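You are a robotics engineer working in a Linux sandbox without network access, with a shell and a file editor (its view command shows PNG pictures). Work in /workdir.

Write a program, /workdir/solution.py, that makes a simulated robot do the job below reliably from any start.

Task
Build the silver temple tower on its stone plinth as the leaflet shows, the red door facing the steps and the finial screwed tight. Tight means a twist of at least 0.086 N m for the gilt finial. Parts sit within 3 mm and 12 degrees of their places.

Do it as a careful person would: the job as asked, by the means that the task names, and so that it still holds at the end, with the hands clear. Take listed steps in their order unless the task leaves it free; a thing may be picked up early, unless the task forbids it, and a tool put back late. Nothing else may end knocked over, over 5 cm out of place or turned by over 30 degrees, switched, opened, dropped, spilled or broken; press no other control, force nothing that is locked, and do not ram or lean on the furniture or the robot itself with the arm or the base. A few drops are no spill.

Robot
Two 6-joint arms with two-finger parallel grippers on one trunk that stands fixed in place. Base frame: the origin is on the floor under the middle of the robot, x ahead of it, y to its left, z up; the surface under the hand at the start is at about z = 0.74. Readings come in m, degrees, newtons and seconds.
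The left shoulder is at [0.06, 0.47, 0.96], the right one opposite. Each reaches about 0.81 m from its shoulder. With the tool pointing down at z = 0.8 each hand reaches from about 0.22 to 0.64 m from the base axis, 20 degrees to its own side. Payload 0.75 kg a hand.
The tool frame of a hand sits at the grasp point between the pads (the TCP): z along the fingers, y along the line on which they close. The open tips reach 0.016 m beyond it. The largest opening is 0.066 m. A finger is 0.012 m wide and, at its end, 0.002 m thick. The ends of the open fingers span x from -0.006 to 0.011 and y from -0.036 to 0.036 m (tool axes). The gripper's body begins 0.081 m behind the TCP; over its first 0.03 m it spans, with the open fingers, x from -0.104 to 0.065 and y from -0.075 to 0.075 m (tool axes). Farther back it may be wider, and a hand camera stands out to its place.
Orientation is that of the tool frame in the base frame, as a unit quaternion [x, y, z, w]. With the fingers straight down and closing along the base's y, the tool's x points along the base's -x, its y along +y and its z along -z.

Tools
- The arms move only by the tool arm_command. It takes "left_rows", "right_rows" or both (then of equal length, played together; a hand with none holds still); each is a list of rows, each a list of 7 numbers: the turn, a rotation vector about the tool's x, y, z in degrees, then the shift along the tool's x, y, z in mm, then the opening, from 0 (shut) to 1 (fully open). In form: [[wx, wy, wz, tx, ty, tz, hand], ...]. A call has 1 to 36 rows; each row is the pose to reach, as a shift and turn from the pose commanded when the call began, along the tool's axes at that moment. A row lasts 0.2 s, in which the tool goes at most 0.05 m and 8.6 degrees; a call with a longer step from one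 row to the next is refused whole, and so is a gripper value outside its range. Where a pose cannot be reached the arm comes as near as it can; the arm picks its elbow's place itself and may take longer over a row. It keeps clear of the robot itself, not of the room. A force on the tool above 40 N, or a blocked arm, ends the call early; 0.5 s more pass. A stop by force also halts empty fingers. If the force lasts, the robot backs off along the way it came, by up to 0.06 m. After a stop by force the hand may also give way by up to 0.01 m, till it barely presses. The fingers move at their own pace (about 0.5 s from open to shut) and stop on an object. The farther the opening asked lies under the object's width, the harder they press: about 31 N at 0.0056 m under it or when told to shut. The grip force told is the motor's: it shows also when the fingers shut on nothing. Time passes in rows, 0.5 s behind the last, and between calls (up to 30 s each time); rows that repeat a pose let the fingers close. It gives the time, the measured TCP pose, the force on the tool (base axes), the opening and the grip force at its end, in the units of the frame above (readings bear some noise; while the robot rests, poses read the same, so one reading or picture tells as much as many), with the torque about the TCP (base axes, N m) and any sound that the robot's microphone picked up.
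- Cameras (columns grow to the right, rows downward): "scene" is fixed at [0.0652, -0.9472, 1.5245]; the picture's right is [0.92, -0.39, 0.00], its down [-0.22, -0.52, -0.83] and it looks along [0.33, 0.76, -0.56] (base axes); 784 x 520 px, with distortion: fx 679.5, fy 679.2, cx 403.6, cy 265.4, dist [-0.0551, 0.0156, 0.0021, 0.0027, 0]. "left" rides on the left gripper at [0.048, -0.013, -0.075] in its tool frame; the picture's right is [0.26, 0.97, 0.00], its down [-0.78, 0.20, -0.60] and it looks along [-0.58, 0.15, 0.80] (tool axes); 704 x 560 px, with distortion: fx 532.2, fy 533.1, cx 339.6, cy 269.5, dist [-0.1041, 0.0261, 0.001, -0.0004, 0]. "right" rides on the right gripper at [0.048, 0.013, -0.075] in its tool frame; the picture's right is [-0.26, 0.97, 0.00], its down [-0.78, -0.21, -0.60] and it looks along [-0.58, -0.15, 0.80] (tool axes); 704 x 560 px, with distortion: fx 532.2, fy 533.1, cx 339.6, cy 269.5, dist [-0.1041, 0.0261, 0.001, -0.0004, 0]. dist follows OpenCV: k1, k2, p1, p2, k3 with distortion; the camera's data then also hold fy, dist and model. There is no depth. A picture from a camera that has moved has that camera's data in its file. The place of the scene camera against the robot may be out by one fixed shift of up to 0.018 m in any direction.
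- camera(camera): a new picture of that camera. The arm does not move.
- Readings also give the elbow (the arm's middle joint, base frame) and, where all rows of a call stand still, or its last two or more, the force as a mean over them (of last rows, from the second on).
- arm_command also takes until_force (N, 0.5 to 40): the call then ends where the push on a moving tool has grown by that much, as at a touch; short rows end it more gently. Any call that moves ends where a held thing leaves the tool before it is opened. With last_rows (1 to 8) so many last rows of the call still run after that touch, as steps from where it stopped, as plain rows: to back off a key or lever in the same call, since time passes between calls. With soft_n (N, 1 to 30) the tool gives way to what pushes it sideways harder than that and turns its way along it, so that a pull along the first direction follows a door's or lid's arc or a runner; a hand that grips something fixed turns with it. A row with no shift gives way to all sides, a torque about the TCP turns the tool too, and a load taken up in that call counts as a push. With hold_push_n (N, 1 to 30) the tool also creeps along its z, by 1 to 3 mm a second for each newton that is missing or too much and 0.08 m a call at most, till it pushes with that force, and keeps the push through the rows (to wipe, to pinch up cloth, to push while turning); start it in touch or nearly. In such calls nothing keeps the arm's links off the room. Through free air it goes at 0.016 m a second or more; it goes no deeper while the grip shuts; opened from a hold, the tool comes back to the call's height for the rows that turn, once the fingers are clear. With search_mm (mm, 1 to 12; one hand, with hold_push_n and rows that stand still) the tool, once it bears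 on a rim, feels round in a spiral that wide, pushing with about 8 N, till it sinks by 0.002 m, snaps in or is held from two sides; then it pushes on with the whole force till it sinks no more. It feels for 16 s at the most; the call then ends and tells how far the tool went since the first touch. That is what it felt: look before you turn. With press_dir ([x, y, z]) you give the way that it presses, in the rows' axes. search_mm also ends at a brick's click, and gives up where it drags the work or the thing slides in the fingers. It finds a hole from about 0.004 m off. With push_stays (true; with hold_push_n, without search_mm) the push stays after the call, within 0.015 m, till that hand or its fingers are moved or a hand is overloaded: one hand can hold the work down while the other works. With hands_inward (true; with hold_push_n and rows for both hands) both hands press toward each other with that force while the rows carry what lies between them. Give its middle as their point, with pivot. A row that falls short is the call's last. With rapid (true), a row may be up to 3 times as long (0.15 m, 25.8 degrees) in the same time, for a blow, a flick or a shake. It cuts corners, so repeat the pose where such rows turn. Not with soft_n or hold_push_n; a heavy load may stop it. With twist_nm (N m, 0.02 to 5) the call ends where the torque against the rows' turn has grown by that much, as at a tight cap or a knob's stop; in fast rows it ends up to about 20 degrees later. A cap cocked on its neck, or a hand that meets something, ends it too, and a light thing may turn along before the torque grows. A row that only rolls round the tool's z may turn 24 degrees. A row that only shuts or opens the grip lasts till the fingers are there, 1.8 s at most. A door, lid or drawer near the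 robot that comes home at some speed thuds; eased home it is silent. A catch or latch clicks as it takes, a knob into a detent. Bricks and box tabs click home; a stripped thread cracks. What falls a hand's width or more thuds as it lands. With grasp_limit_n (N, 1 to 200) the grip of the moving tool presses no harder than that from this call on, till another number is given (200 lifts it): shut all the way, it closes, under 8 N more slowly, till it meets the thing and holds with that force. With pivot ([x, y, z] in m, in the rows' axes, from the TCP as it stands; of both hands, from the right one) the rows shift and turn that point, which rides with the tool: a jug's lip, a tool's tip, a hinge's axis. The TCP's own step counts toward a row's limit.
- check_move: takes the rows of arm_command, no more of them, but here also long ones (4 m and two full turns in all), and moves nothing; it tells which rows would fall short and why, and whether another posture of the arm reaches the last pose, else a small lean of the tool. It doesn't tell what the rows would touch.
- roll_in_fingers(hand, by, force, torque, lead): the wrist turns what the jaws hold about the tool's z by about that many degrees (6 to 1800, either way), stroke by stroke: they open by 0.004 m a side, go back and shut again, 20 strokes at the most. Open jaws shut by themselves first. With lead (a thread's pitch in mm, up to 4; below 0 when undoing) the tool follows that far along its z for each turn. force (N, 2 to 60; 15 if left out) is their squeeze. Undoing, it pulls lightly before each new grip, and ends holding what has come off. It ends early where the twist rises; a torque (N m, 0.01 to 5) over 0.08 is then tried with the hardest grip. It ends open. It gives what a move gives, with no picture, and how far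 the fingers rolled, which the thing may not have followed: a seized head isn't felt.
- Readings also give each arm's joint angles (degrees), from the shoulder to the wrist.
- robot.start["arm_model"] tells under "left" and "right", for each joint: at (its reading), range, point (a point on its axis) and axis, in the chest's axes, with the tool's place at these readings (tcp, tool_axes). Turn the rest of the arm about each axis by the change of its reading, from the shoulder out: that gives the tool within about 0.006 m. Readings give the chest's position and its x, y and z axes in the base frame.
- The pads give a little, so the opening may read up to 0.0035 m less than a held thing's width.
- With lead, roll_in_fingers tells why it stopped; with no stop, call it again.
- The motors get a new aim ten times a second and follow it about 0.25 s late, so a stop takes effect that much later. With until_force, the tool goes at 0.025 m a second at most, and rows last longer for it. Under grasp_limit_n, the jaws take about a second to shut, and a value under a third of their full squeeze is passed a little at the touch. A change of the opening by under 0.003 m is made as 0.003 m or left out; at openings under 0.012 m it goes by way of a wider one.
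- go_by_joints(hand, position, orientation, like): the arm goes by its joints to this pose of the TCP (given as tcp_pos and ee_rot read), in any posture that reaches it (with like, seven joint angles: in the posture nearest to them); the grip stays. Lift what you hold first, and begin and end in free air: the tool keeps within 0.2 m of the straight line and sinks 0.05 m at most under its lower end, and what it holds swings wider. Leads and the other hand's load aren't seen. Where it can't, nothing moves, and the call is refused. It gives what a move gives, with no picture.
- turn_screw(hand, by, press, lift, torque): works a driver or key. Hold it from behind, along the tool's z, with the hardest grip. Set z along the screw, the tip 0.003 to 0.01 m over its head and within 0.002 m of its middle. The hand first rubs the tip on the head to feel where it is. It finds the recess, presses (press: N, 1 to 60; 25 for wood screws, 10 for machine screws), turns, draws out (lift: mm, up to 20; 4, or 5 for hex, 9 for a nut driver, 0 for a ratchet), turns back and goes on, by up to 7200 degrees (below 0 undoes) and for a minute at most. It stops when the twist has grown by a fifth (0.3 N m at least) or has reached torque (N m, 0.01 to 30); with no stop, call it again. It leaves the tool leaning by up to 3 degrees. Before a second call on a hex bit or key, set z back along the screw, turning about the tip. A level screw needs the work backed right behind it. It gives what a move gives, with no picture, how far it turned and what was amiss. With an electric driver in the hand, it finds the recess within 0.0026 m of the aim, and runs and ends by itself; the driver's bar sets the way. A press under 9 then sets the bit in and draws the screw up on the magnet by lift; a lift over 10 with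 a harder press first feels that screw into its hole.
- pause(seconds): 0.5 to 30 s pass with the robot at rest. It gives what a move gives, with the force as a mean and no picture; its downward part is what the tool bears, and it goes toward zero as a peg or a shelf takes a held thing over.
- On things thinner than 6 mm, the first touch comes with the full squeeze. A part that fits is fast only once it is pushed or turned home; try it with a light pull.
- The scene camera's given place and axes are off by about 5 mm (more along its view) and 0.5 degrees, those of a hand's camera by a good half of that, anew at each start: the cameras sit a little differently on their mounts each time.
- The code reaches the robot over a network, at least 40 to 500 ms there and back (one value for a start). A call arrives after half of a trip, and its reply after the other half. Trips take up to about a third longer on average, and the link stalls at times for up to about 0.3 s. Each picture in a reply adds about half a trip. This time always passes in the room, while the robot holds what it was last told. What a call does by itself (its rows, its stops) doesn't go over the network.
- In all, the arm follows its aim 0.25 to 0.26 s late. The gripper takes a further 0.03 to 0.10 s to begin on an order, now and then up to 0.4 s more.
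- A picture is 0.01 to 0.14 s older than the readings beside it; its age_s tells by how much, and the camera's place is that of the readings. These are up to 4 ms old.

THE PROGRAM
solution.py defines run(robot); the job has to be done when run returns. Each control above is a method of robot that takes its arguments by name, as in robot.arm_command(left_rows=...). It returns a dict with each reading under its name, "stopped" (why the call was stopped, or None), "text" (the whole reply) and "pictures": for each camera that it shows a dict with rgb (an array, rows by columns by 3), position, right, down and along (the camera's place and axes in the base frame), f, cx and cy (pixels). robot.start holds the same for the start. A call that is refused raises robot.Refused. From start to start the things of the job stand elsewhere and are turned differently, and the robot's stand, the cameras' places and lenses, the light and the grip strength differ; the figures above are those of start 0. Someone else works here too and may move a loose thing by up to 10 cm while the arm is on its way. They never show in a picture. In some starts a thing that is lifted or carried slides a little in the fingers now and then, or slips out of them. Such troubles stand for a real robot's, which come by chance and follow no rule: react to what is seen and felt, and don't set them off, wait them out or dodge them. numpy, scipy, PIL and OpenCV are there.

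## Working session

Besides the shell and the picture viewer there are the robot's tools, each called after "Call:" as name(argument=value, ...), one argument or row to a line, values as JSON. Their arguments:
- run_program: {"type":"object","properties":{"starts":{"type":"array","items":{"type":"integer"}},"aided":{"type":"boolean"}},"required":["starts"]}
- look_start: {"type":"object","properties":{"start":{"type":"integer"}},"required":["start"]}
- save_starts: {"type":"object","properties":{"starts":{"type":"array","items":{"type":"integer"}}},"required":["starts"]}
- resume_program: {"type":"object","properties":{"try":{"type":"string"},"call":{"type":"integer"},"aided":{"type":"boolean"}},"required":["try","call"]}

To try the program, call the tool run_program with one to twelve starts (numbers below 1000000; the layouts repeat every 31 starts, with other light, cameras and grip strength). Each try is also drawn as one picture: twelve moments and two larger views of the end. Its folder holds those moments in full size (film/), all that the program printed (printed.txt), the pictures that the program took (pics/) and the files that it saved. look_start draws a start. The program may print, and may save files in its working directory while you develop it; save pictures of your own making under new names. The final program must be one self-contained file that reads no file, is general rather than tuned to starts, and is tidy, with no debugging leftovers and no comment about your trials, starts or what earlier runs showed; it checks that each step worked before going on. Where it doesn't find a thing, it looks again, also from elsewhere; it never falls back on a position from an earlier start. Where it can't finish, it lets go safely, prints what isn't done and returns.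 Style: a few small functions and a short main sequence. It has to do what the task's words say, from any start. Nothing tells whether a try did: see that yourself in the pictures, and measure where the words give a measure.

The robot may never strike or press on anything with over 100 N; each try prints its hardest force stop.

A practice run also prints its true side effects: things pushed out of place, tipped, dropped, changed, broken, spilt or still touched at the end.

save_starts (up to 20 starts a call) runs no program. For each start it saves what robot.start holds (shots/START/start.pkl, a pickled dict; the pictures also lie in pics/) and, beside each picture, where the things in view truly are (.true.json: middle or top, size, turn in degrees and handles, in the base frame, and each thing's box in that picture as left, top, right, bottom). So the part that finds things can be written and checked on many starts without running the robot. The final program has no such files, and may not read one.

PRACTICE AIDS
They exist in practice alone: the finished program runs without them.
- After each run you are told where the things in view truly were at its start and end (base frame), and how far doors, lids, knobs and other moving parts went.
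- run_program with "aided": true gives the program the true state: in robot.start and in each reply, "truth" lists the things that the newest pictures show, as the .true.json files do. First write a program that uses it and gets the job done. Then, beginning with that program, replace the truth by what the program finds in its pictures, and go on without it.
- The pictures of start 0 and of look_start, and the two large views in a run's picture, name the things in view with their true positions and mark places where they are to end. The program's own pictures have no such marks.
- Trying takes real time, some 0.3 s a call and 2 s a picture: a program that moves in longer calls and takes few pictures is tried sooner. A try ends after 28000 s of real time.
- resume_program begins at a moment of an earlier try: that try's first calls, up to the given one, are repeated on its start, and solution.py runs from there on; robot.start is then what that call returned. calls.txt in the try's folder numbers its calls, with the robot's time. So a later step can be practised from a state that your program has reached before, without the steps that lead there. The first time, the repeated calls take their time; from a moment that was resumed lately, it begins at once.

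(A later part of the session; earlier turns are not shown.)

Call:
run_program(
  starts=[412,413,414,415,416,417,418,419,420,421,422,423],
  aided=true,
)

```text
start 412: the program ran to its end; ended at 1663 s after 696 calls; force stops 0; side effects: none; picture: runs/039_start412/film.png
truly, at the start (base frame, m): stone plinth middle [0.352, 0.173, 0.851], turned 75.0 degrees; silver terrace middle [0.439, 0.043, 0.747], turned -99.0 degrees; silver shrine room middle [0.467, 0.198, 0.755], turned 5.0 degrees; widest silver roof middle [0.291, 0.3, 0.748], turned 28.0 degrees; gilt spacer middle [0.463, 0.124, 0.745], turned 157.0 degrees; wide silver roof middle [0.204, -0.114, 0.748], turned -4.0 degrees; gilt spacer middle [0.52, 0.03, 0.745], turned -87.0 degrees; medium silver roof middle [0.219, 0.084, 0.748], turned -6.0 degrees; gilt spacer middle [0.492, -0.089, 0.745], turned -125.0 degrees; narrow silver roof middle [0.257, -0.223, 0.748], turned -70.0 degrees; gilt spacer middle [0.296, 0.001, 0.745], turned 93.0 degrees; narrowest silver roof middle [0.371, 0.0, 0.748], turned 160.0 degrees; silver crown block middle [0.33, -0.083, 0.745], turned 104.0 degrees; gilt finial middle [0.217, 0.019, 0.749], turned 107.0 degrees; steel roller middle [0.41, 0.525, 0.765], turned -2.0 degrees; small brass gear middle [0.307, 0.495, 0.752], turned -90.0 degrees
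truly, at the end (base frame, m): stone plinth middle [0.352, 0.197, 0.851], turned 75.0 degrees; silver terrace middle [0.343, 0.2, 0.775], turned -15.0 degrees; silver shrine room middle [0.292, -0.118, 0.757], turned 134.0 degrees; widest silver roof middle [0.28, 0.368, 0.748], turned 25.0 degrees; gilt spacer middle [0.463, 0.124, 0.745], turned 157.0 degrees; wide silver roof middle [0.207, -0.137, 0.748], turned 9.0 degrees; gilt spacer middle [0.52, 0.03, 0.745], turned -87.0 degrees; medium silver roof middle [0.219, 0.084, 0.748], turned -6.0 degrees; gilt spacer middle [0.492, -0.089, 0.745], turned -125.0 degrees; narrow silver roof middle [0.257, -0.223, 0.748], turned -70.0 degrees; gilt spacer middle [0.296, 0.001, 0.745], turned 93.0 degrees; narrowest silver roof middle [0.371, 0.0, 0.748], turned 160.0 degrees; silver crown block middle [0.33, -0.083, 0.745], turned 104.0 degrees; blue polish stick middle [0.209, -0.434, 0.767], turned -93.0 degrees; tan polish stick middle [0.209, -0.498, 0.767], turned -86.0 degrees; red polish stick middle [0.209, -0.37, 0.767], turned -100.0 degrees
57 Trying again, as the widest roof is not between the pads, which are 0 mm apart.
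190 Trying again, as DROP shrine room h 0.24.
382 Trying again, as the shrine room is not where it should be.
444 Trying again, as the shrine room is not where it should be.
505 Trying again, as the shrine room is not where it should be.
565 Trying again, as the shrine room is not where it should be.
626 Trying again, as the shrine room is not where it should be.
687 Trying again, as the shrine room is not where it should be.
695 Not done: the shrine room is not on the tower, the widest roof is not on the tower, the spacer is not on the tower, the wide roof is not on the tower, the spacer is not on the tower, the medium roof is not on the tower, the spacer is not on the tower, the narrow roof is not on the tower, the spacer is not on the tower, the narrowest roof is not on the tower, the crown block is not on the tower, th

start 413: the program ran to its end; ended at 1412 s after 560 calls; force stops 0; side effects: none; picture: runs/039_start413/film.png
truly, at the start (base frame, m): stone plinth middle [0.383, -0.073, 0.851], turned -179.0 degrees; silver terrace middle [0.544, -0.237, 0.747], turned -128.0 degrees; silver shrine room middle [0.25, 0.016, 0.755], turned -153.0 degrees; widest silver roof middle [0.583, 0.046, 0.748], turned 133.0 degrees; gilt spacer middle [0.346, 0.139, 0.745], turned 31.0 degrees; wide silver roof middle [0.242, -0.247, 0.748], turned 30.0 degrees; gilt spacer middle [0.482, 0.011, 0.745], turned 81.0 degrees; medium silver roof middle [0.518, 0.315, 0.748], turned 68.0 degrees; gilt spacer middle [0.393, -0.197, 0.745], turned 54.0 degrees; narrow silver roof middle [0.322, -0.203, 0.748], turned -142.0 degrees; gilt spacer middle [0.389, 0.294, 0.745], turned -140.0 degrees; narrowest silver roof middle [0.549, 0.123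, 0.748], turned 73.0 degrees; silver crown block middle [0.29, 0.189, 0.745], turned -45.0 degrees; gilt finial middle [0.607, -0.105, 0.749], turned -35.0 degrees; yellow calico mop middle [0.325, -0.405, 0.748], turned -90.0 degrees; red polish stick middle [0.259, -0.42, 0.767], turned -100.0 degrees
truly, at the end (base frame, m): stone plinth middle [0.346, -0.048, 0.851], turned -178.0 degrees; silver terrace middle [0.346, -0.056, 0.775], turned -88.0 degrees; silver shrine room middle [0.631, -0.048, 0.757], turned -41.0 degrees; widest silver roof middle [0.583, 0.046, 0.748], turned 133.0 degrees; gilt spacer middle [0.346, 0.139, 0.745], turned 31.0 degrees; wide silver roof middle [0.242, -0.247, 0.748], turned 30.0 degrees; gilt spacer middle [0.482, 0.011, 0.745], turned 81.0 degrees; medium silver roof middle [0.518, 0.315, 0.748], turned 68.0 degrees; gilt spacer middle [0.393, -0.197, 0.745], turned 54.0 degrees; narrow silver roof middle [0.322, -0.203, 0.748], turned -142.0 degrees; gilt spacer middle [0.389, 0.294, 0.745], turned -140.0 degrees; narrowest silver roof middle [0.549, 0.123, 0.748], turned 73.0 degrees; silver crown block middle [0.29, 0.189, 0.745], turned -45.0 degrees; gilt finial middle [0.607, -0.105, 0.749], turned -35.0 degrees; red polish stick middle [0.259, -0.42, 0.767], turned -100.0 degrees; blue polish stick middle [0.259, -0.484, 0.767], turned -93.0 degrees
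156 Trying again, as DROP shrine room h 0.24.
242 Trying again, as DROP shrine room h 0.24.
291 Trying again, as the shrine room is not to be seen.
343 Trying again, as the shrine room is not to be seen.
395 Trying again, as the shrine room is not to be seen.
447 Trying again, as the shrine room is not to be seen.
499 Trying again, as the shrine room is not to be seen.
551 Trying again, as the shrine room is not to be seen.
559 Not done: the shrine room is not on the tower, the widest roof is not on the tower, the spacer is not on the tower, the wide roof is not on the tower, the spacer is not on the tower, the medium roof is not on the tower, the spacer is not on the tower, the narrow roof is not on the tower, the spacer is not on the tower, the narrowest roof is not on the tower, the crown block is not on the tower, th

start 414: the program ran to its end; ended at 2248 s after 990 calls; force stops 0; side effects: none; picture: runs/039_start414/film.png
truly, at the start (base frame, m): stone plinth middle [0.591, 0.051, 0.851], turned 82.0 degrees; silver terrace middle [0.529, -0.114, 0.747], turned 64.0 degrees; silver shrine room middle [0.445, 0.06, 0.755], turned -61.0 degrees; widest silver roof middle [0.596, 0.276, 0.748], turned -36.0 degrees; gilt spacer middle [0.484, 0.354, 0.745], turned -155.0 degrees; wide silver roof middle [0.47, 0.221, 0.748], turned -42.0 degrees; gilt spacer middle [0.558, 0.417, 0.745], turned 146.0 degrees; medium silver roof middle [0.352, -0.025, 0.748], turned -86.0 degrees; gilt spacer middle [0.389, 0.111, 0.745], turned -134.0 degrees; narrow silver roof middle [0.451, -0.07, 0.748], turned 72.0 degrees; gilt spacer middle [0.337, 0.315, 0.745], turned -151.0 degrees; narrowest silver roof middle [0.466, 0.129, 0.748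], turned 8.0 degrees; silver crown block middle [0.382, -0.14, 0.745], turned -52.0 degrees; gilt finial middle [0.416, 0.304, 0.749], turned -90.0 degrees; small brass gear middle [0.407, 0.545, 0.752], turned -90.0 degrees; steel roller middle [0.51, 0.575, 0.765], turned -2.0 degrees
truly, at the end (base frame, m): stone plinth middle [0.493, 0.189, 0.851], turned 81.0 degrees; silver terrace middle [0.484, 0.19, 0.775], turned 81.0 degrees; silver shrine room middle [0.483, 0.191, 0.797], turned 81.0 degrees; widest silver roof middle [0.484, 0.19, 0.82], turned 80.0 degrees; gilt spacer middle [0.472, 0.355, 0.745], turned -130.0 degrees; wide silver roof middle [0.552, 0.332, 0.748], turned -69.0 degrees; gilt spacer middle [0.557, 0.417, 0.745], turned 144.0 degrees; medium silver roof middle [0.352, -0.025, 0.748], turned -86.0 degrees; gilt spacer middle [0.577, 0.474, 0.745], turned -167.0 degrees; narrow silver roof middle [0.451, -0.07, 0.748], turned 72.0 degrees; gilt spacer middle [0.337, 0.315, 0.745], turned -151.0 degrees; narrowest silver roof middle [0.348, 0.128, 0.748], turned 55.0 degrees; silver crown block middle [0.382, -0.14, 0.745], turned -52.0 degrees; gilt finial middle [0.416, 0.304, 0.749], turned -90.0 degrees; small brass gear middle [0.407, 0.545, 0.752], turned -90.0 degrees; steel roller middle [0.51, 0.575, 0.765], turned -2.0 degrees
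242 Trying again, as DROP shrine room h 0.24.
357 Trying again, as DROP shrine room h 0.07.
655 Trying again, as DROP widest roof h 0.24.
917 Trying again, as DROP spacer h 0.24.
989 CRASH Traceback (most recent call last):
  File "solution.py", line 1479, in carry_out
    thread(bench, move.arm, move.goal)
    ~~~~~~^^^^^^^^^^^^^^^^^^^^^^^^^^^^
  File "solution.py", line 1299, in thread
    goal = sight_rod(bench, arm, goal)
  File "solution.py", line 1636, in sight_rod
    if not sum(DROPS.values()): put_back(bench,arm); raise RuntimeError('test over')

start 415: the program ran to its end; ended at 1451 s after 616 calls; force stops 0; side effects: none; picture: runs/039_start415/film.png
truly, at the start (base frame, m): stone plinth middle [0.472, 0.078, 0.851], turned -84.0 degrees; silver terrace middle [0.444, -0.08, 0.747], turned 29.0 degrees; silver shrine room middle [0.597, 0.243, 0.755], turned -152.0 degrees; widest silver roof middle [0.296, 0.441, 0.748], turned 99.0 degrees; gilt spacer middle [0.518, 0.197, 0.745], turned 175.0 degrees; wide silver roof middle [0.316, -0.145, 0.748], turned -128.0 degrees; gilt spacer middle [0.5, 0.272, 0.745], turned -166.0 degrees; medium silver roof middle [0.406, 0.195, 0.748], turned -137.0 degrees; gilt spacer middle [0.35, 0.0, 0.745], turned 66.0 degrees; narrow silver roof middle [0.293, 0.071, 0.748], turned 6.0 degrees; gilt spacer middle [0.32, 0.37, 0.745], turned -180.0 degrees; narrowest silver roof middle [0.251, 0.187, 0.748], turned 162.0 degrees; silver crown block middle [0.342, -0.065, 0.745], turned 171.0 degrees; gilt finial middle [0.349, 0.314, 0.749], turned 2.0 degrees; yellow calico mop middle [0.325, -0.255, 0.748], turned -90.0 degrees; red polish stick middle [0.259, -0.27, 0.767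], turned -100.0 degrees
truly, at the end (base frame, m): stone plinth middle [0.408, 0.09, 0.851], turned -84.0 degrees; silver terrace middle [0.418, 0.091, 0.775], turned 97.0 degrees; widest silver roof middle [0.418, 0.091, 0.82], turned 6.0 degrees; gilt spacer middle [0.518, 0.197, 0.745], turned 175.0 degrees; wide silver roof middle [0.316, -0.145, 0.748], turned -128.0 degrees; gilt spacer middle [0.5, 0.272, 0.745], turned -166.0 degrees; medium silver roof middle [0.41, 0.199, 0.748], turned -133.0 degrees; gilt spacer middle [0.373, -0.021, 0.745], turned 7.0 degrees; narrow silver roof middle [0.293, 0.071, 0.748], turned 6.0 degrees; gilt spacer middle [0.32, 0.37, 0.745], turned -180.0 degrees; silver crown block middle [0.342, -0.065, 0.745], turned 171.0 degrees; gilt finial middle [0.349, 0.314, 0.749], turned 2.0 degrees; yellow calico mop middle [0.325, -0.255, 0.748], turned -90.0 degrees; red polish stick middle [0.259, -0.27, 0.767], turned -100.0 degrees; white finishing mop middle [0.325, -0.325, 0.748], turned -90.0 degrees; blue polish stick middle [0.259, -0.334, 0.767], turned -93.0 degrees
141 Trying again, as DROP shrine room h 0.24.
211 Trying again, as DROP shrine room h 0.07.
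409 Trying again, as DROP widest roof h 0.24.
545 Trying again, as DROP spacer h 0.24.
615 CRASH Traceback (most recent call last):
  File "solution.py", line 1479, in carry_out
    thread(bench, move.arm, move.goal)
    ~~~~~~^^^^^^^^^^^^^^^^^^^^^^^^^^^^
  File "solution.py", line 1299, in thread
    goal = sight_rod(bench, arm, goal)
  File "solution.py", line 1636, in sight_rod
    if not sum(DROPS.values()): put_back(bench,arm); raise RuntimeError('test over')

start 416: the program ran to its end; ended at 8290 s after 3213 calls; force stops 0; side effects: none; picture: runs/039_start416/film.png
truly, at the start (base frame, m): stone plinth middle [0.473, 0.106, 0.851], turned -7.0 degrees; silver terrace middle [0.454, -0.1, 0.747], turned 85.0 degrees; silver shrine room middle [0.255, 0.213, 0.755], turned -23.0 degrees; widest silver roof middle [0.484, 0.299, 0.748], turned 132.0 degrees; gilt spacer middle [0.24, 0.382, 0.745], turned -45.0 degrees; wide silver roof middle [0.232, -0.194, 0.748], turned -84.0 degrees; gilt spacer middle [0.603, 0.406, 0.745], turned -33.0 degrees; medium silver roof middle [0.355, 0.142, 0.748], turned 92.0 degrees; gilt spacer middle [0.249, -0.089, 0.745], turned 111.0 degrees; narrow silver roof middle [0.307, -0.165, 0.748], turned -113.0 degrees; gilt spacer middle [0.345, 0.029, 0.745], turned 71.0 degrees; narrowest silver roof middle [0.356, -0.034, 0.748], turned 43.0 degrees; silver crown block middle [0.572, -0.04, 0.745], turned -82.0 degrees; gilt finial middle [0.272, -0.032, 0.749], turned 63.0 degrees; yellow calico mop middle [0.325, -0.305, 0.748], turned -90.0 degrees; red polish stick middle [0.259, -0.32, 0.767], turned -100.0 degrees
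truly, at the end (base frame, m): stone plinth middle [0.46, 0.144, 0.851], turned -7.0 degrees; silver terrace middle [0.461, 0.153, 0.775], turned 83.0 degrees; silver shrine room middle [0.537, 0.358, 0.755], turned 112.0 degrees; widest silver roof middle [0.484, 0.299, 0.748], turned 132.0 degrees; gilt spacer middle [0.24, 0.382, 0.745], turned -45.0 degrees; wide silver roof middle [0.232, -0.194, 0.748], turned -84.0 degrees; gilt spacer middle [0.603, 0.406, 0.745], turned -33.0 degrees; medium silver roof middle [0.355, 0.142, 0.748], turned 92.0 degrees; gilt spacer middle [0.249, -0.089, 0.745], turned 111.0 degrees; narrow silver roof middle [0.307, -0.165, 0.748], turned -113.0 degrees; gilt spacer middle [0.345, 0.029, 0.745], turned 71.0 degrees; narrowest silver roof middle [0.356, -0.034, 0.748], turned 43.0 degrees; silver crown block middle [0.572, -0.04, 0.745], turned -82.0 degrees; gilt finial middle [0.272, -0.032, 0.749], turned 63.0 degrees; tan polish stick middle [0.259, -0.448, 0.767], turned -86.0 degrees; green polish stick middle [0.259, -0.512, 0.767], turned -79.0 degrees
148 Trying again, as DROP shrine room h 0.24.
768 Trying again, as DROP shrine room h 0.07.
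2199 Trying again, as the hand does not get to the shrine room.
3212 Not done: the shrine room is not on the tower, the widest roof is not on the tower, the spacer is not on the tower, the wide roof is not on the tower, the spacer is not on the tower, the medium roof is not on the tower, the spacer is not on the tower, the narrow roof is not on the tower, the spacer is not on the tower, the narrowest roof is not on the tower, the crown block is not on the tower, th

start 417: the program ran to its end; ended at 1913 s after 837 calls; force stops 0; side effects: none; picture: runs/039_start417/film.png
truly, at the start (base frame, m): stone plinth middle [0.418, 0.015, 0.851], turned 180.0 degrees; silver terrace middle [0.481, -0.224, 0.747], turned -128.0 degrees; silver shrine room middle [0.271, 0.169, 0.755], turned -53.0 degrees; widest silver roof middle [0.48, 0.277, 0.748], turned -139.0 degrees; gilt spacer middle [0.495, 0.409, 0.745], turned 11.0 degrees; wide silver roof middle [0.532, -0.064, 0.748], turned 3.0 degrees; gilt spacer middle [0.442, 0.144, 0.745], turned 75.0 degrees; medium silver roof middle [0.313, -0.047, 0.748], turned -46.0 degrees; gilt spacer middle [0.248, -0.132, 0.745], turned 163.0 degrees; narrow silver roof middle [0.341, -0.124, 0.748], turned -57.0 degrees; gilt spacer middle [0.593, 0.042, 0.745], turned -170.0 degrees; narrowest silver roof middle [0.247, 0.075, 0.748], turned -99.0 degrees; silver crown block middle [0.577, 0.1, 0.745], turned -168.0 degrees; gilt finial middle [0.386, 0.195, 0.749], turned 21.0 degrees; yellow calico mop middle [0.325, -0.305, 0.748], turned -90.0 degrees; red polish stick middle [0.259, -0.32, 0.767], turned -100.0 degrees
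truly, at the end (base frame, m): stone plinth middle [0.37, 0.065, 0.851], turned -179.0 degrees; silver terrace middle [0.37, 0.055, 0.775], turned -179.0 degrees; silver shrine room middle [0.37, 0.055, 0.797], turned 180.0 degrees; widest silver roof middle [0.37, 0.055, 0.82], turned 91.0 degrees; gilt spacer middle [0.495, 0.409, 0.745], turned 11.0 degrees; wide silver roof middle [0.532, -0.064, 0.748], turned 3.0 degrees; gilt spacer middle [0.371, -0.07, 0.745], turned -170.0 degrees; medium silver roof middle [0.269, -0.068, 0.748], turned 26.0 degrees; gilt spacer middle [0.248, -0.132, 0.745], turned 163.0 degrees; narrow silver roof middle [0.341, -0.124, 0.748], turned -57.0 degrees; gilt spacer middle [0.593, 0.042, 0.745], turned -170.0 degrees; narrowest silver roof middle [0.247, 0.075, 0.748], turned -99.0 degrees; silver crown block middle [0.577, 0.1, 0.745], turned -168.0 degrees; gilt finial middle [0.39, 0.217, 0.749], turned -118.0 degrees; yellow calico mop middle [0.325, -0.305, 0.748], turned -90.0 degrees; red polish stick middle [0.259, -0.32, 0.767], turned -100.0 degrees
144 Trying again, as the shrine room is not between the pads, which are 0 mm apart.
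226 Trying again, as DROP shrine room h 0.24.
423 Trying again, as DROP shrine room h 0.24.
539 Trying again, as DROP widest roof h 0.24.
768 Trying again, as DROP spacer h 0.24.
836 CRASH Traceback (most recent call last):
  File "solution.py", line 1479, in carry_out
    thread(bench, move.arm, move.goal)
    ~~~~~~^^^^^^^^^^^^^^^^^^^^^^^^^^^^
  File "solution.py", line 1299, in thread
    goal = sight_rod(bench, arm, goal)
  File "solution.py", line 1636, in sight_rod
    if not sum(DROPS.values()): put_back(bench,arm); raise RuntimeError('test over')

start 418: the program ran to its end; ended at 2332 s after 1082 calls; force stops 0; side effects: none; picture: runs/039_start418/film.png
truly, at the start (base frame, m): stone plinth middle [0.393, 0.033, 0.851], turned -18.0 degrees; silver terrace middle [0.572, -0.2, 0.747], turned 69.0 degrees; silver shrine room middle [0.526, 0.314, 0.755], turned -156.0 degrees; widest silver roof middle [0.425, 0.197, 0.748], turned -143.0 degrees; gilt spacer middle [0.29, 0.031, 0.745], turned -133.0 degrees; wide silver roof middle [0.291, -0.283, 0.748], turned -70.0 degrees; gilt spacer middle [0.527, 0.007, 0.745], turned -165.0 degrees; medium silver roof middle [0.264, -0.093, 0.748], turned 178.0 degrees; gilt spacer middle [0.346, -0.216, 0.745], turned -58.0 degrees; narrow silver roof middle [0.354, -0.127, 0.748], turned 44.0 degrees; gilt spacer middle [0.523, 0.158, 0.745], turned 148.0 degrees; narrowest silver roof middle [0.438, -0.234, 0.748], turned 128.0 degrees; silver crown block middle [0.445, 0.325, 0.745], turned -47.0 degrees; gilt finial middle [0.317, 0.177, 0.749], turned -149.0 degrees; small brass gear middle [0.357, 0.445, 0.752], turned -90.0 degrees; knurled steel nut middle [0.272,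 0.44, 0.753], turned -90.0 degrees
truly, at the end (base frame, m): stone plinth middle [0.378, 0.074, 0.851], turned -19.0 degrees; silver terrace middle [0.382, 0.083, 0.775], turned 71.0 degrees; silver shrine room middle [0.382, 0.082, 0.797], turned -19.0 degrees; widest silver roof middle [0.381, 0.082, 0.82], turned 161.0 degrees; wide silver roof middle [0.291, -0.283, 0.748], turned -70.0 degrees; gilt spacer middle [0.293, 0.125, 0.745], turned 65.0 degrees; medium silver roof middle [0.264, -0.093, 0.748], turned 178.0 degrees; gilt spacer middle [0.523, 0.158, 0.745], turned 148.0 degrees; silver crown block middle [0.445, 0.325, 0.745], turned -47.0 degrees; gilt finial middle [0.317, 0.177, 0.749], turned -149.0 degrees; knurled steel nut middle [0.272, 0.44, 0.753], turned -90.0 degrees; knurled steel nut middle [0.272, 0.495, 0.753], turned -90.0 degrees; red polish stick middle [0.259, -0.42, 0.767], turned -100.0 degrees; steel roller middle [0.46, 0.475, 0.765], turned -2.0 degrees; yellow calico mop middle [0.325, -0.405, 0.748], turned -90.0 degrees; small brass gear middle [0.357, 0.52, 0.752], turned -90.0 degrees
147 Trying again, as the shrine room is not where it should be.
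272 Trying again, as DROP shrine room h 0.07.
350 Trying again, as DROP shrine room h 0.07.
873 Trying again, as DROP widest roof h 0.24.
984 Trying again, as DROP spacer h 0.24.
1081 CRASH Traceback (most recent call last):
  File "solution.py", line 1479, in carry_out
    thread(bench, move.arm, move.goal)
    ~~~~~~^^^^^^^^^^^^^^^^^^^^^^^^^^^^
  File "solution.py", line 1299, in thread
    goal = sight_rod(bench, arm, goal)
  File "solution.py", line 1636, in sight_rod
    if not sum(DROPS.values()): put_back(bench,arm); raise RuntimeError('test over')

start 419: the program ran to its end; ended at 1259 s after 566 calls; force stops 0; side effects: none; picture: runs/039_start419/film.png
truly, at the start (base frame, m): stone plinth middle [0.546, 0.041, 0.851], turned -136.0 degrees; silver terrace middle [0.528, -0.108, 0.747], turned 170.0 degrees; silver shrine room middle [0.425, -0.099, 0.755], turned -105.0 degrees; widest silver roof middle [0.651, 0.191, 0.748], turned 18.0 degrees; gilt spacer middle [0.342, 0.131, 0.745], turned -155.0 degrees; wide silver roof middle [0.417, 0.015, 0.748], turned -6.0 degrees; gilt spacer middle [0.63, -0.154, 0.745], turned -59.0 degrees; medium silver roof middle [0.36, -0.188, 0.748], turned 79.0 degrees; gilt spacer middle [0.399, -0.3, 0.745], turned -79.0 degrees; narrow silver roof middle [0.572, -0.21, 0.748], turned 88.0 degrees; gilt spacer middle [0.286, -0.051, 0.745], turned -129.0 degrees; narrowest silver roof middle [0.55, 0.158, 0.748], turned -99.0 degrees; silver crown block middle [0.437, 0.27, 0.745], turned 26.0 degrees; gilt finial middle [0.395, 0.104, 0.749], turned -149.0 degrees; red polish stick middle [0.309, -0.37, 0.767], turned -100.0 degrees; yellow calico mop middle [0.375, -0.355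, 0.748], turned -90.0 degrees
truly, at the end (base frame, m): stone plinth middle [0.482, 0.17, 0.851], turned -145.0 degrees; silver terrace middle [0.487, 0.162, 0.775], turned -145.0 degrees; silver shrine room middle [0.359, 0.406, 0.757], turned -145.0 degrees; widest silver roof middle [0.651, 0.191, 0.748], turned 18.0 degrees; gilt spacer middle [0.342, 0.131, 0.745], turned -155.0 degrees; wide silver roof middle [0.417, 0.015, 0.748], turned -6.0 degrees; gilt spacer middle [0.63, -0.154, 0.745], turned -59.0 degrees; medium silver roof middle [0.36, -0.188, 0.748], turned 79.0 degrees; gilt spacer middle [0.399, -0.3, 0.745], turned -79.0 degrees; narrow silver roof middle [0.572, -0.21, 0.748], turned 88.0 degrees; gilt spacer middle [0.286, -0.051, 0.745], turned -129.0 degrees; narrowest silver roof middle [0.567, 0.252, 0.748], turned -99.0 degrees; silver crown block middle [0.437, 0.27, 0.745], turned 26.0 degrees; gilt finial middle [0.395, 0.104, 0.749], turned -149.0 degrees; blue polish stick middle [0.309, -0.434, 0.767], turned -93.0 degrees; tan polish stick middle [0.309, -0.498, 0.767], turned -86.0 degrees
80 Trying again, as the plinth is not where it should be.
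227 Trying again, as DROP shrine room h 0.24.
282 Trying again, as the shrine room is not where it should be.
337 Trying again, as the shrine room is not where it should be.
392 Trying again, as the shrine room is not where it should be.
447 Trying again, as the shrine room is not where it should be.
502 Trying again, as the shrine room is not where it should be.
557 Trying again, as the shrine room is not where it should be.
565 Not done: the shrine room is not on the tower, the widest roof is not on the tower, the spacer is not on the tower, the wide roof is not on the tower, the spacer is not on the tower, the medium roof is not on the tower, the spacer is not on the tower, the narrow roof is not on the tower, the spacer is not on the tower, the narrowest roof is not on the tower, the crown block is not on the tower, th

start 420: the program ran to its end; ended at 2382 s after 1036 calls; force stops 0; side effects: none; picture: runs/039_start420/film.png
truly, at the start (base frame, m): stone plinth middle [0.43, -0.1, 0.851], turned -125.0 degrees; silver terrace middle [0.593, -0.206, 0.747], turned 173.0 degrees; silver shrine room middle [0.388, 0.181, 0.755], turned 118.0 degrees; widest silver roof middle [0.533, 0.275, 0.748], turned 145.0 degrees; gilt spacer middle [0.314, 0.258, 0.745], turned 26.0 degrees; wide silver roof middle [0.3, -0.201, 0.748], turned -167.0 degrees; gilt spacer middle [0.468, 0.012, 0.745], turned 96.0 degrees; medium silver roof middle [0.298, 0.183, 0.748], turned -102.0 degrees; gilt spacer middle [0.605, -0.108, 0.745], turned 151.0 degrees; narrow silver roof middle [0.378, -0.312, 0.748], turned 124.0 degrees; gilt spacer middle [0.602, -0.051, 0.745], turned -8.0 degrees; narrowest silver roof middle [0.468, -0.231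, 0.748], turned -157.0 degrees; silver crown block middle [0.378, 0.118, 0.745], turned 65.0 degrees; gilt finial middle [0.416, 0.048, 0.749], turned 60.0 degrees; yellow calico mop middle [0.325, -0.405, 0.748], turned -90.0 degrees; red polish stick middle [0.259, -0.42, 0.767], turned -100.0 degrees
truly, at the end (base frame, m): stone plinth middle [0.309, -0.066, 0.851], turned -124.0 degrees; silver terrace middle [0.316, -0.071, 0.775], turned 55.0 degrees; silver shrine room middle [0.316, -0.071, 0.797], turned -124.0 degrees; widest silver roof middle [0.317, -0.071, 0.82], turned -124.0 degrees; gilt spacer middle [0.314, 0.258, 0.745], turned 26.0 degrees; wide silver roof middle [0.3, -0.201, 0.748], turned -167.0 degrees; gilt spacer middle [0.444, -0.095, 0.745], turned -57.0 degrees; medium silver roof middle [0.298, 0.183, 0.748], turned -102.0 degrees; gilt spacer middle [0.605, -0.108, 0.745], turned 151.0 degrees; narrow silver roof middle [0.378, -0.312, 0.748], turned 124.0 degrees; gilt spacer middle [0.602, -0.051, 0.745], turned -8.0 degrees; narrowest silver roof middle [0.468, -0.231, 0.748], turned -157.0 degrees; silver crown block middle [0.378, 0.118, 0.745], turned 65.0 degrees; gilt finial middle [0.426, 0.054, 0.746], turned 39.0 degrees; leaflet middle [0.747, -0.056, 0.873], turned -90.0 degrees; yellow calico mop middle [0.325, -0.405, 0.748], turned -90.0 degrees
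78   [call 78 arm_command stopped: stopped in row 7 (right hand): the held thing left the tool; the commanded pose is now the measured one]
78 Trying again, as stopped in row 7 (right hand): the held thing left the tool; the commanded pose is now the measured one.
243 Trying again, as DROP shrine room h 0.24.
549 Trying again, as DROP shrine room h 0.07.
832 Trying again, as DROP widest roof h 0.24.
944 Trying again, as DROP spacer h 0.24.
1035 CRASH Traceback (most recent call last):
  File "solution.py", line 1479, in carry_out
    thread(bench, move.arm, move.goal)
    ~~~~~~^^^^^^^^^^^^^^^^^^^^^^^^^^^^
  File "solution.py", line 1299, in thread
    goal = sight_rod(bench, arm, goal)
  File "solution.py", line 1636, in sight_rod
    if not sum(DROPS.values()): put_back(bench,arm); raise RuntimeError('test over')

start 421: the program ran to its end; ended at 1062 s after 491 calls; force stops 0; side effects: none; picture: runs/039_start421/film.png
truly, at the start (base frame, m): stone plinth middle [0.446, -0.055, 0.851], turned -97.0 degrees; silver terrace middle [0.207, -0.128, 0.747], turned -110.0 degrees; silver shrine room middle [0.369, 0.083, 0.755], turned 105.0 degrees; widest silver roof middle [0.369, 0.277, 0.748], turned 61.0 degrees; gilt spacer middle [0.307, -0.064, 0.745], turned 28.0 degrees; wide silver roof middle [0.243, -0.341, 0.748], turned -3.0 degrees; gilt spacer middle [0.478, 0.249, 0.745], turned -6.0 degrees; medium silver roof middle [0.423, 0.181, 0.748], turned 64.0 degrees; gilt spacer middle [0.38, -0.184, 0.745], turned 140.0 degrees; narrow silver roof middle [0.221, -0.025, 0.748], turned 180.0 degrees; gilt spacer middle [0.291, -0.011, 0.745], turned 174.0 degrees; narrowest silver roof middle [0.305, -0.254, 0.748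], turned -108.0 degrees; silver crown block middle [0.561, -0.058, 0.745], turned 60.0 degrees; gilt finial middle [0.253, 0.048, 0.749], turned -62.0 degrees; knurled steel nut middle [0.222, 0.44, 0.753], turned -90.0 degrees; small brass gear middle [0.307, 0.445, 0.752], turned -90.0 degrees
truly, at the end (base frame, m): stone plinth middle [0.397, -0.077, 0.851], turned -96.0 degrees; silver terrace middle [0.406, -0.078, 0.775], turned 84.0 degrees; silver shrine room middle [0.193, -0.099, 0.757], turned -105.0 degrees; widest silver roof middle [0.369, 0.277, 0.748], turned 61.0 degrees; gilt spacer middle [0.268, -0.068, 0.745], turned 29.0 degrees; wide silver roof middle [0.243, -0.341, 0.748], turned -3.0 degrees; gilt spacer middle [0.478, 0.249, 0.745], turned -6.0 degrees; medium silver roof middle [0.423, 0.181, 0.748], turned 64.0 degrees; gilt spacer middle [0.38, -0.184, 0.745], turned 140.0 degrees; narrow silver roof middle [0.221, -0.025, 0.748], turned 180.0 degrees; gilt spacer middle [0.291, -0.011, 0.745], turned 174.0 degrees; narrowest silver roof middle [0.305, -0.254, 0.748], turned -108.0 degrees; silver crown block middle [0.561, -0.058, 0.745], turned 60.0 degrees; gilt finial middle [0.253, 0.048, 0.749], turned -62.0 degrees; red polish stick middle [0.209, -0.42, 0.767], turned -100.0 degrees; blue polish stick middle [0.209, -0.484, 0.767], turned -93.0 degrees
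169 Trying again, as DROP shrine room h 0.24.
222 Trying again, as the shrine room is not to be seen.
274 Trying again, as the shrine room is not to be seen.
326 Trying again, as the shrine room is not to be seen.
378 Trying again, as the shrine room is not to be seen.
430 Trying again, as the shrine room is not to be seen.
482 Trying again, as the shrine room is not to be seen.
490 Not done: the shrine room is not on the tower, the widest roof is not on the tower, the spacer is not on the tower, the wide roof is not on the tower, the spacer is not on the tower, the medium roof is not on the tower, the spacer is not on the tower, the narrow roof is not on the tower, the spacer is not on the tower, the narrowest roof is not on the tower, the crown block is not on the tower, th

start 422: the program ran to its end; ended at 4756 s after 2107 calls; force stops 1, the hardest at 40 N; side effects: none; picture: runs/039_start422/film.png
truly, at the start (base frame, m): stone plinth middle [0.444, -0.049, 0.851], turned -174.0 degrees; silver terrace middle [0.22, -0.023, 0.747], turned 92.0 degrees; silver shrine room middle [0.306, 0.131, 0.755], turned -144.0 degrees; widest silver roof middle [0.577, 0.283, 0.748], turned 125.0 degrees; gilt spacer middle [0.372, 0.185, 0.745], turned -157.0 degrees; wide silver roof middle [0.379, 0.07, 0.748], turned 98.0 degrees; gilt spacer middle [0.31, -0.045, 0.745], turned -17.0 degrees; medium silver roof middle [0.464, 0.259, 0.748], turned -57.0 degrees; gilt spacer middle [0.356, -0.18, 0.745], turned -162.0 degrees; narrow silver roof middle [0.258, -0.181, 0.748], turned 13.0 degrees; gilt spacer middle [0.358, 0.332, 0.745], turned -174.0 degrees; narrowest silver roof middle [0.448, -0.166, 0.748], turned 166.0 degrees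; silver crown block middle [0.216, 0.072, 0.745], turned 144.0 degrees; gilt finial middle [0.273, 0.216, 0.749], turned -118.0 degrees; yellow calico mop middle [0.275, -0.355, 0.748], turned -90.0 degrees; red polish stick middle [0.209, -0.37, 0.767], turned -100.0 degrees
truly, at the end (base frame, m): stone plinth middle [0.388, -0.072, 0.851], turned -174.0 degrees; silver terrace middle [0.389, -0.081, 0.775], turned -170.0 degrees; widest silver roof middle [0.389, -0.081, 0.82], turned 95.0 degrees; gilt spacer middle [0.372, 0.185, 0.745], turned -157.0 degrees; wide silver roof middle [0.38, 0.07, 0.748], turned 98.0 degrees; gilt spacer middle [0.299, 0.001, 0.745], turned 31.0 degrees; medium silver roof middle [0.464, 0.259, 0.748], turned -57.0 degrees; gilt spacer middle [0.349, -0.201, 0.745], turned 41.0 degrees; narrow silver roof middle [0.258, -0.181, 0.748], turned 13.0 degrees; gilt spacer middle [0.358, 0.332, 0.745], turned -174.0 degrees; narrowest silver roof middle [0.448, -0.166, 0.748], turned 166.0 degrees; silver crown block middle [0.216, 0.072, 0.745], turned 144.0 degrees; gilt finial middle [0.273, 0.216, 0.749], turned -118.0 degrees; yellow calico mop middle [0.275, -0.355, 0.748], turned -90.0 degrees; red polish stick middle [0.209, -0.37, 0.767], turned -100.0 degrees; white finishing mop middle [0.275, -0.425, 0.748], turned -90.0 degrees
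184 Trying again, as DROP shrine room h 0.07.
242 Trying again, as the shrine room is not where it should be.
295 Trying again, as the shrine room is not where it should be.
353 Trying again, as the shrine room is not where it should be.
408 Trying again, as the shrine room is not where it should be.
1090 Trying again, as DROP shrine room h 0.24.
1142 Trying again, as the shrine room is not where it should be.
1206 Trying again, as the shrine room had to be dragged free.
1270 Trying again, as the shrine room had to be dragged free.
1503 Trying again, as DROP widest roof h 0.24.
1511   [call 1511 arm_command stopped: stopped in row 3 (left hand): the force on the tool passed its limit at 40 N (the readings are from after the stop); the commanded pose is now the measured one]
1883 Trying again, as DROP spacer h 0.24.
2106 CRASH Traceback (most recent call last):
  File "solution.py", line 1479, in carry_out
    thread(bench, move.arm, move.goal)
    ~~~~~~^^^^^^^^^^^^^^^^^^^^^^^^^^^^
  File "solution.py", line 1299, in thread
    goal = sight_rod(bench, arm, goal)
  File "solution.py", line 1636, in sight_rod
    if not sum(DROPS.values()): put_back(bench,arm); raise RuntimeError('test over')

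start 423: the program ran to its end; ended at 1145 s after 447 calls; force stops 0; side effects: tw shrine on the floor; picture: runs/039_start423/film.png
truly, at the start (base frame, m): stone plinth middle [0.283, 0.265, 0.851], turned 170.0 degrees; silver terrace middle [0.315, -0.292, 0.747], turned 6.0 degrees; silver shrine room middle [0.533, -0.057, 0.755], turned -37.0 degrees; widest silver roof middle [0.441, 0.272, 0.748], turned 16.0 degrees; gilt spacer middle [0.549, 0.207, 0.745], turned 15.0 degrees; wide silver roof middle [0.453, -0.099, 0.748], turned 12.0 degrees; gilt spacer middle [0.347, -0.054, 0.745], turned 167.0 degrees; medium silver roof middle [0.533, 0.043, 0.748], turned 141.0 degrees; gilt spacer middle [0.294, -0.134, 0.745], turned 108.0 degrees; narrow silver roof middle [0.566, -0.163, 0.748], turned 87.0 degrees; gilt spacer middle [0.469, 0.02, 0.745], turned -80.0 degrees; narrowest silver roof middle [0.492, -0.175, 0.748], turned -163.0 degrees; silver crown block middle [0.329, -0.204, 0.745], turned 66.0 degrees; gilt finial middle [0.592, 0.107, 0.749], turned -163.0 degrees; small brass gear middle [0.357, 0.395, 0.752], turned -90.0 degrees; knurled steel nut middle [0.272, 0.39, 0.753], turned -90.0 degrees
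truly, at the end (base frame, m): stone plinth middle [0.283, 0.265, 0.851], turned 170.0 degrees; silver terrace middle [0.281, 0.255, 0.775], turned 170.0 degrees; widest silver roof middle [0.441, 0.272, 0.748], turned 16.0 degrees; gilt spacer middle [0.549, 0.207, 0.745], turned 15.0 degrees; wide silver roof middle [0.453, -0.099, 0.748], turned 12.0 degrees; gilt spacer middle [0.347, -0.054, 0.745], turned 167.0 degrees; medium silver roof middle [0.533, 0.043, 0.748], turned 141.0 degrees; gilt spacer middle [0.294, -0.134, 0.745], turned 108.0 degrees; narrow silver roof middle [0.566, -0.163, 0.748], turned 87.0 degrees; gilt spacer middle [0.469, 0.02, 0.745], turned -80.0 degrees; narrowest silver roof middle [0.492, -0.175, 0.748], turned -163.0 degrees; silver crown block middle [0.329, -0.204, 0.745], turned 66.0 degrees; gilt finial middle [0.592, 0.107, 0.749], turned -163.0 degrees; red polish stick middle [0.259, -0.47, 0.767], turned -100.0 degrees; knurled steel nut middle [0.272, 0.445, 0.753], turned -90.0 degrees; blue polish stick middle [0.259, -0.534, 0.767], turned -93.0 degrees
128 Trying again, as DROP shrine room h 0.24.
178 Trying again, as the shrine room is not to be seen.
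230 Trying again, as the shrine room is not to be seen.
282 Trying again, as the shrine room is not to be seen.
334 Trying again, as the shrine room is not to be seen.
386 Trying again, as the shrine room is not to be seen.
438 Trying again, as the shrine room is not to be seen.
446 Not done: the shrine room is not on the tower, the widest roof is not on the tower, the spacer is not on the tower, the wide roof is not on the tower, the spacer is not on the tower, the medium roof is not on the tower, the spacer is not on the tower, the narrow roof is not on the tower, the spacer is not on the tower, the narrowest roof is not on the tower, the crown block is not on the tower, th
```

```bash
cd /workdir
for s in 412 419; do echo == $s; grep -E "MOVE shrine|refit shrine|stray shrine|part shrine|perched|Trying" runs/039_start$s/notes.txt | cut -c1-135 | sed -n '4,22p'; done; for s in 413 421; do echo == $s;  grep -E "stray shrine" runs/039_start$s/notes.txt | cut -c1-200 | tail -1; done
```

```text
== 412
 174 refit shrine room [ 0.1 -0.3  0.   0.   0.  -0.3] 1.19
 176 refit shrine room [-0.1  0.2  0.   0.   0.  -0.4] 1.01
 179 refit shrine room [-0.7 -0.4  0.   0.   0.   0.1] 1.34
 179 MOVE shrine room left tilt 37 0 [0.47  0.199 0.755] -> [0.347 0.201 0.782]
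 181 refit shrine room [-0.1  0.   0.   0.   0.  -1.1] 1.63
 190 Trying again, as DROP shrine room h 0.24.
 241 part shrine room [ 0.206 -0.064] True 8 dz -1.2 q 1.42
 241 MOVE shrine room left tilt -51 1 [ 0.206 -0.064  0.755] -> [ 0.245 -0.045  0.77 ]
 244 refit shrine room [-0.2  0.6  0.  -0.   0.  -0.4] 1.48
 312 part shrine room [ 0.24  -0.047] True 10 dz -1.5 q 1.38
 312 MOVE shrine room right tilt 45 0 [ 0.24  -0.047  0.755] -> [ 0.296 -0.147  0.779]
 316 refit shrine room [-0.3  0.7  0.   0.  -0.   2.4] 1.51
 378 part shrine room [0.312 0.496] True 3 dz -6.7 q 0.23
 378 MOVE shrine room left tilt 15 0 [0.312 0.496 0.755] -> [0.32 0.48 0.77]
 382 refit shrine room [-0.9 -2.8  0.   0.   0.  -3.4] 0.04
 382 Trying again, as the shrine room is not where it should be.
 433 perched shrine room [0.311 0.496 0.763] 3 False tilt 19.0 0.67 False
 433 perched shrine room [0.311 0.496 0.763] 3 True tilt 162.0 0.67 False
 437 refit shrine room [ 0.1  0.6 -0.   1.9 -0.3 -5.6] -0.05
== 419
 193 refit shrine room [ 0.1 -0.5  0.   0.   0.   1.3] 1.2
 193 MOVE shrine room right tilt 15 0 [ 0.429 -0.098  0.755] -> [ 0.42  -0.095  0.74 ]
 195 refit shrine room [-0.4  0.2  0.   0.   0.  -0.4] 1.83
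 213 MOVE shrine room left tilt 37 0 [ 0.42  -0.095  0.755] -> [0.49  0.165 0.782]
 217 refit shrine room [ 0.8 -0.6  0.   0.   0.   0.1] 1.55
 227 Trying again, as DROP shrine room h 0.24.
 278 part shrine room [0.409 0.495] True 2 dz -6.9 q 0.43
 278 MOVE shrine room left tilt 45 0 [0.409 0.495 0.755] -> [0.42  0.453 0.779]
 282 refit shrine room [-6.1 -0.3  0.   0.   0.  -0.1] -0.1
 282 Trying again, as the shrine room is not where it should be.
 333 part shrine room [0.409 0.494] True 2 dz -5.4 q 0.48
 333 MOVE shrine room left tilt 45 0 [0.409 0.494 0.755] -> [0.42  0.453 0.779]
 337 refit shrine room [-5.2 -2.   0.   0.   0.  -0.5] -0.1
 337 Trying again, as the shrine room is not where it should be.
 388 part shrine room [0.409 0.494] True 2 dz -6.4 q 0.45
 388 MOVE shrine room left tilt 45 0 [0.409 0.494 0.755] -> [0.42  0.453 0.779]
 392 refit shrine room [-5.4 -0.9  0.   0.   0.  -0.6] -0.09
 392 Trying again, as the shrine room is not where it should be.
 443 part shrine room [0.408 0.494] True 2 dz -6.5 q 0.42
== 413
 551 stray shrine room [([0.619, -0.05, 0.757], 1.6), ([0.619, -0.05, 0.757], 1.6), ([0.649, -0.046, 0.757], 1.6), ([0.621, -0.082, 0.757], 1.15), ([0.605, -0.108, 0.757], 1.15), ([0.647, 0.074, 0.757
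== 421
 482 stray shrine room [([0.258, 0.051, 0.757], 1.12), ([0.228, 0.046, 0.757], 1.12), ([0.612, 0.075, 0.757], 1.06), ([0.612, 0.058, 0.757], 1.04), ([0.641, 0.067, 0.757], 1.04), ([0.227, 0.057, 0.757
```

```bash
cd /workdir && grep -E "MOVE shrine|Trying" runs/039_start416/notes.txt | cut -c1-115 | sed -n '2,26p'; echo == 422; grep -E "MOVE|DRAG|Trying" runs/039_start422/notes.txt | cut -c1-115 | sed -n '6,32p'
```

```text
 148 Trying again, as DROP shrine room h 0.24.
 197 MOVE shrine room left tilt -20 0 [0.297 0.235 0.757] -> [0.28  0.229 0.757]
 259 MOVE shrine room left tilt -20 0 [0.296 0.23  0.757] -> [0.299 0.244 0.757]
 319 MOVE shrine room left tilt 42 0 [0.295 0.229 0.757] -> [0.295 0.23  0.74 ]
 378 MOVE shrine room left tilt 15 0 [0.295 0.23  0.755] -> [0.295 0.23  0.77 ]
 436 MOVE shrine room left tilt 15 0 [0.295 0.23  0.755] -> [0.295 0.23  0.77 ]
 497 MOVE shrine room left tilt 15 0 [0.296 0.23  0.755] -> [0.295 0.23  0.77 ]
 556 MOVE shrine room left tilt 45 0 [0.295 0.231 0.755] -> [0.297 0.231 0.779]
 620 MOVE shrine room left tilt -20 0 [0.27  0.217 0.757] -> [0.28  0.203 0.757]
 685 MOVE shrine room left tilt -46 0 [0.296 0.205 0.757] -> [0.295 0.205 0.74 ]
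 754 MOVE shrine room left tilt 37 0 [0.295 0.204 0.755] -> [0.468 0.15  0.782]
 768 Trying again, as DROP shrine room h 0.07.
 818 MOVE shrine room left tilt 0 0 [0.562 0.185 0.757] -> [0.582 0.238 0.757]
 885 MOVE shrine room left tilt 15 0 [0.57  0.229 0.757] -> [0.568 0.215 0.757]
 945 MOVE shrine room left tilt 42 0 [0.57  0.231 0.757] -> [0.57  0.255 0.74 ]
1010 MOVE shrine room left tilt 15 0 [0.57  0.255 0.755] -> [0.57  0.355 0.77 ]
1073 MOVE shrine room left tilt -20 0 [0.571 0.355 0.755] -> [0.545 0.355 0.77 ]
1138 MOVE shrine room left tilt 15 0 [0.546 0.355 0.755] -> [0.545 0.355 0.77 ]
1200 MOVE shrine room left tilt 15 0 [0.546 0.355 0.755] -> [0.545 0.355 0.77 ]
1265 MOVE shrine room left tilt 15 0 [0.545 0.355 0.755] -> [0.545 0.355 0.77 ]
1328 MOVE shrine room left tilt 15 0 [0.545 0.355 0.755] -> [0.545 0.355 0.77 ]
1396 MOVE shrine room left tilt 15 0 [0.545 0.355 0.755] -> [0.545 0.355 0.77 ]
1459 MOVE shrine room left tilt 15 0 [0.546 0.355 0.755] -> [0.545 0.355 0.77 ]
1525 MOVE shrine room left tilt 15 0 [0.546 0.355 0.755] -> [0.545 0.355 0.77 ]
1586 MOVE shrine room left tilt 15 0 [0.546 0.355 0.755] -> [0.545 0.355 0.77 ]
== 422
 237 MOVE shrine room left tilt -20 0 [0.342 0.04  0.755] -> [0.295 0.08  0.77 ]
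 242 Trying again, as the shrine room is not where it should be.
 292 MOVE shrine room right tilt 0 0 [0.342 0.04  0.755] -> [ 0.245 -0.02   0.77 ]
 295 Trying again, as the shrine room is not where it should be.
 348 MOVE shrine room left tilt -48 0 [0.342 0.04  0.755] -> [0.295 0.08  0.77 ]
 353 Trying again, as the shrine room is not where it should be.
 403 MOVE shrine room left tilt 15 0 [0.342 0.04  0.755] -> [0.295 0.055 0.77 ]
 408 Trying again, as the shrine room is not where it should be.
 459 MOVE shrine room left tilt 30 0 [0.342 0.04  0.755] -> [0.295 0.08  0.77 ]
 528 MOVE shrine room left tilt 45 0 [0.298 0.084 0.755] -> [0.296 0.082 0.779]
 598 MOVE shrine room left tilt -46 0 [0.285 0.054 0.757] -> [0.27  0.055 0.74 ]
 663 MOVE shrine room right tilt 30 0 [0.269 0.054 0.755] -> [0.32 0.13 0.77]
 733 MOVE shrine room left tilt 45 0 [0.322 0.133 0.755] -> [0.321 0.157 0.779]
 798 MOVE shrine room left tilt -46 0 [0.299 0.133 0.757] -> [0.295 0.13  0.74 ]
 866 MOVE shrine room left tilt 45 0 [0.294 0.129 0.755] -> [0.321 0.157 0.779]
 930 MOVE shrine room left tilt -36 0 [0.301 0.136 0.757] -> [0.3   0.144 0.757]
 998 MOVE shrine room left tilt -46 0 [0.295 0.13  0.757] -> [0.295 0.13  0.74 ]
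1073 MOVE shrine room left tilt 40 0 [0.295 0.129 0.755] -> [ 0.389 -0.076  0.782]
1090 Trying again, as DROP shrine room h 0.24.
1139 MOVE shrine room right tilt 6 1 [ 0.463 -0.063  0.75 ] -> [ 0.395 -0.22   0.77 ]
1142 Trying again, as the shrine room is not where it should be.
1195 DRAG shrine room right tilt 30 [ 0.463 -0.07   0.766] -> [ 0.503 -0.079  0.766]
1206 Trying again, as the shrine room had to be dragged free.
1259 DRAG shrine room right tilt 20 [ 0.457 -0.064  0.766] -> [ 0.503 -0.076  0.766]
1270 Trying again, as the shrine room had to be dragged free.
1330 MOVE shrine room left tilt -45 1 [ 0.431 -0.051  0.784] -> [0.445 0.03  0.74 ]
1411 MOVE shrine room left tilt 37 0 [0.444 0.025 0.755] -> [ 0.386 -0.076  0.782]
```

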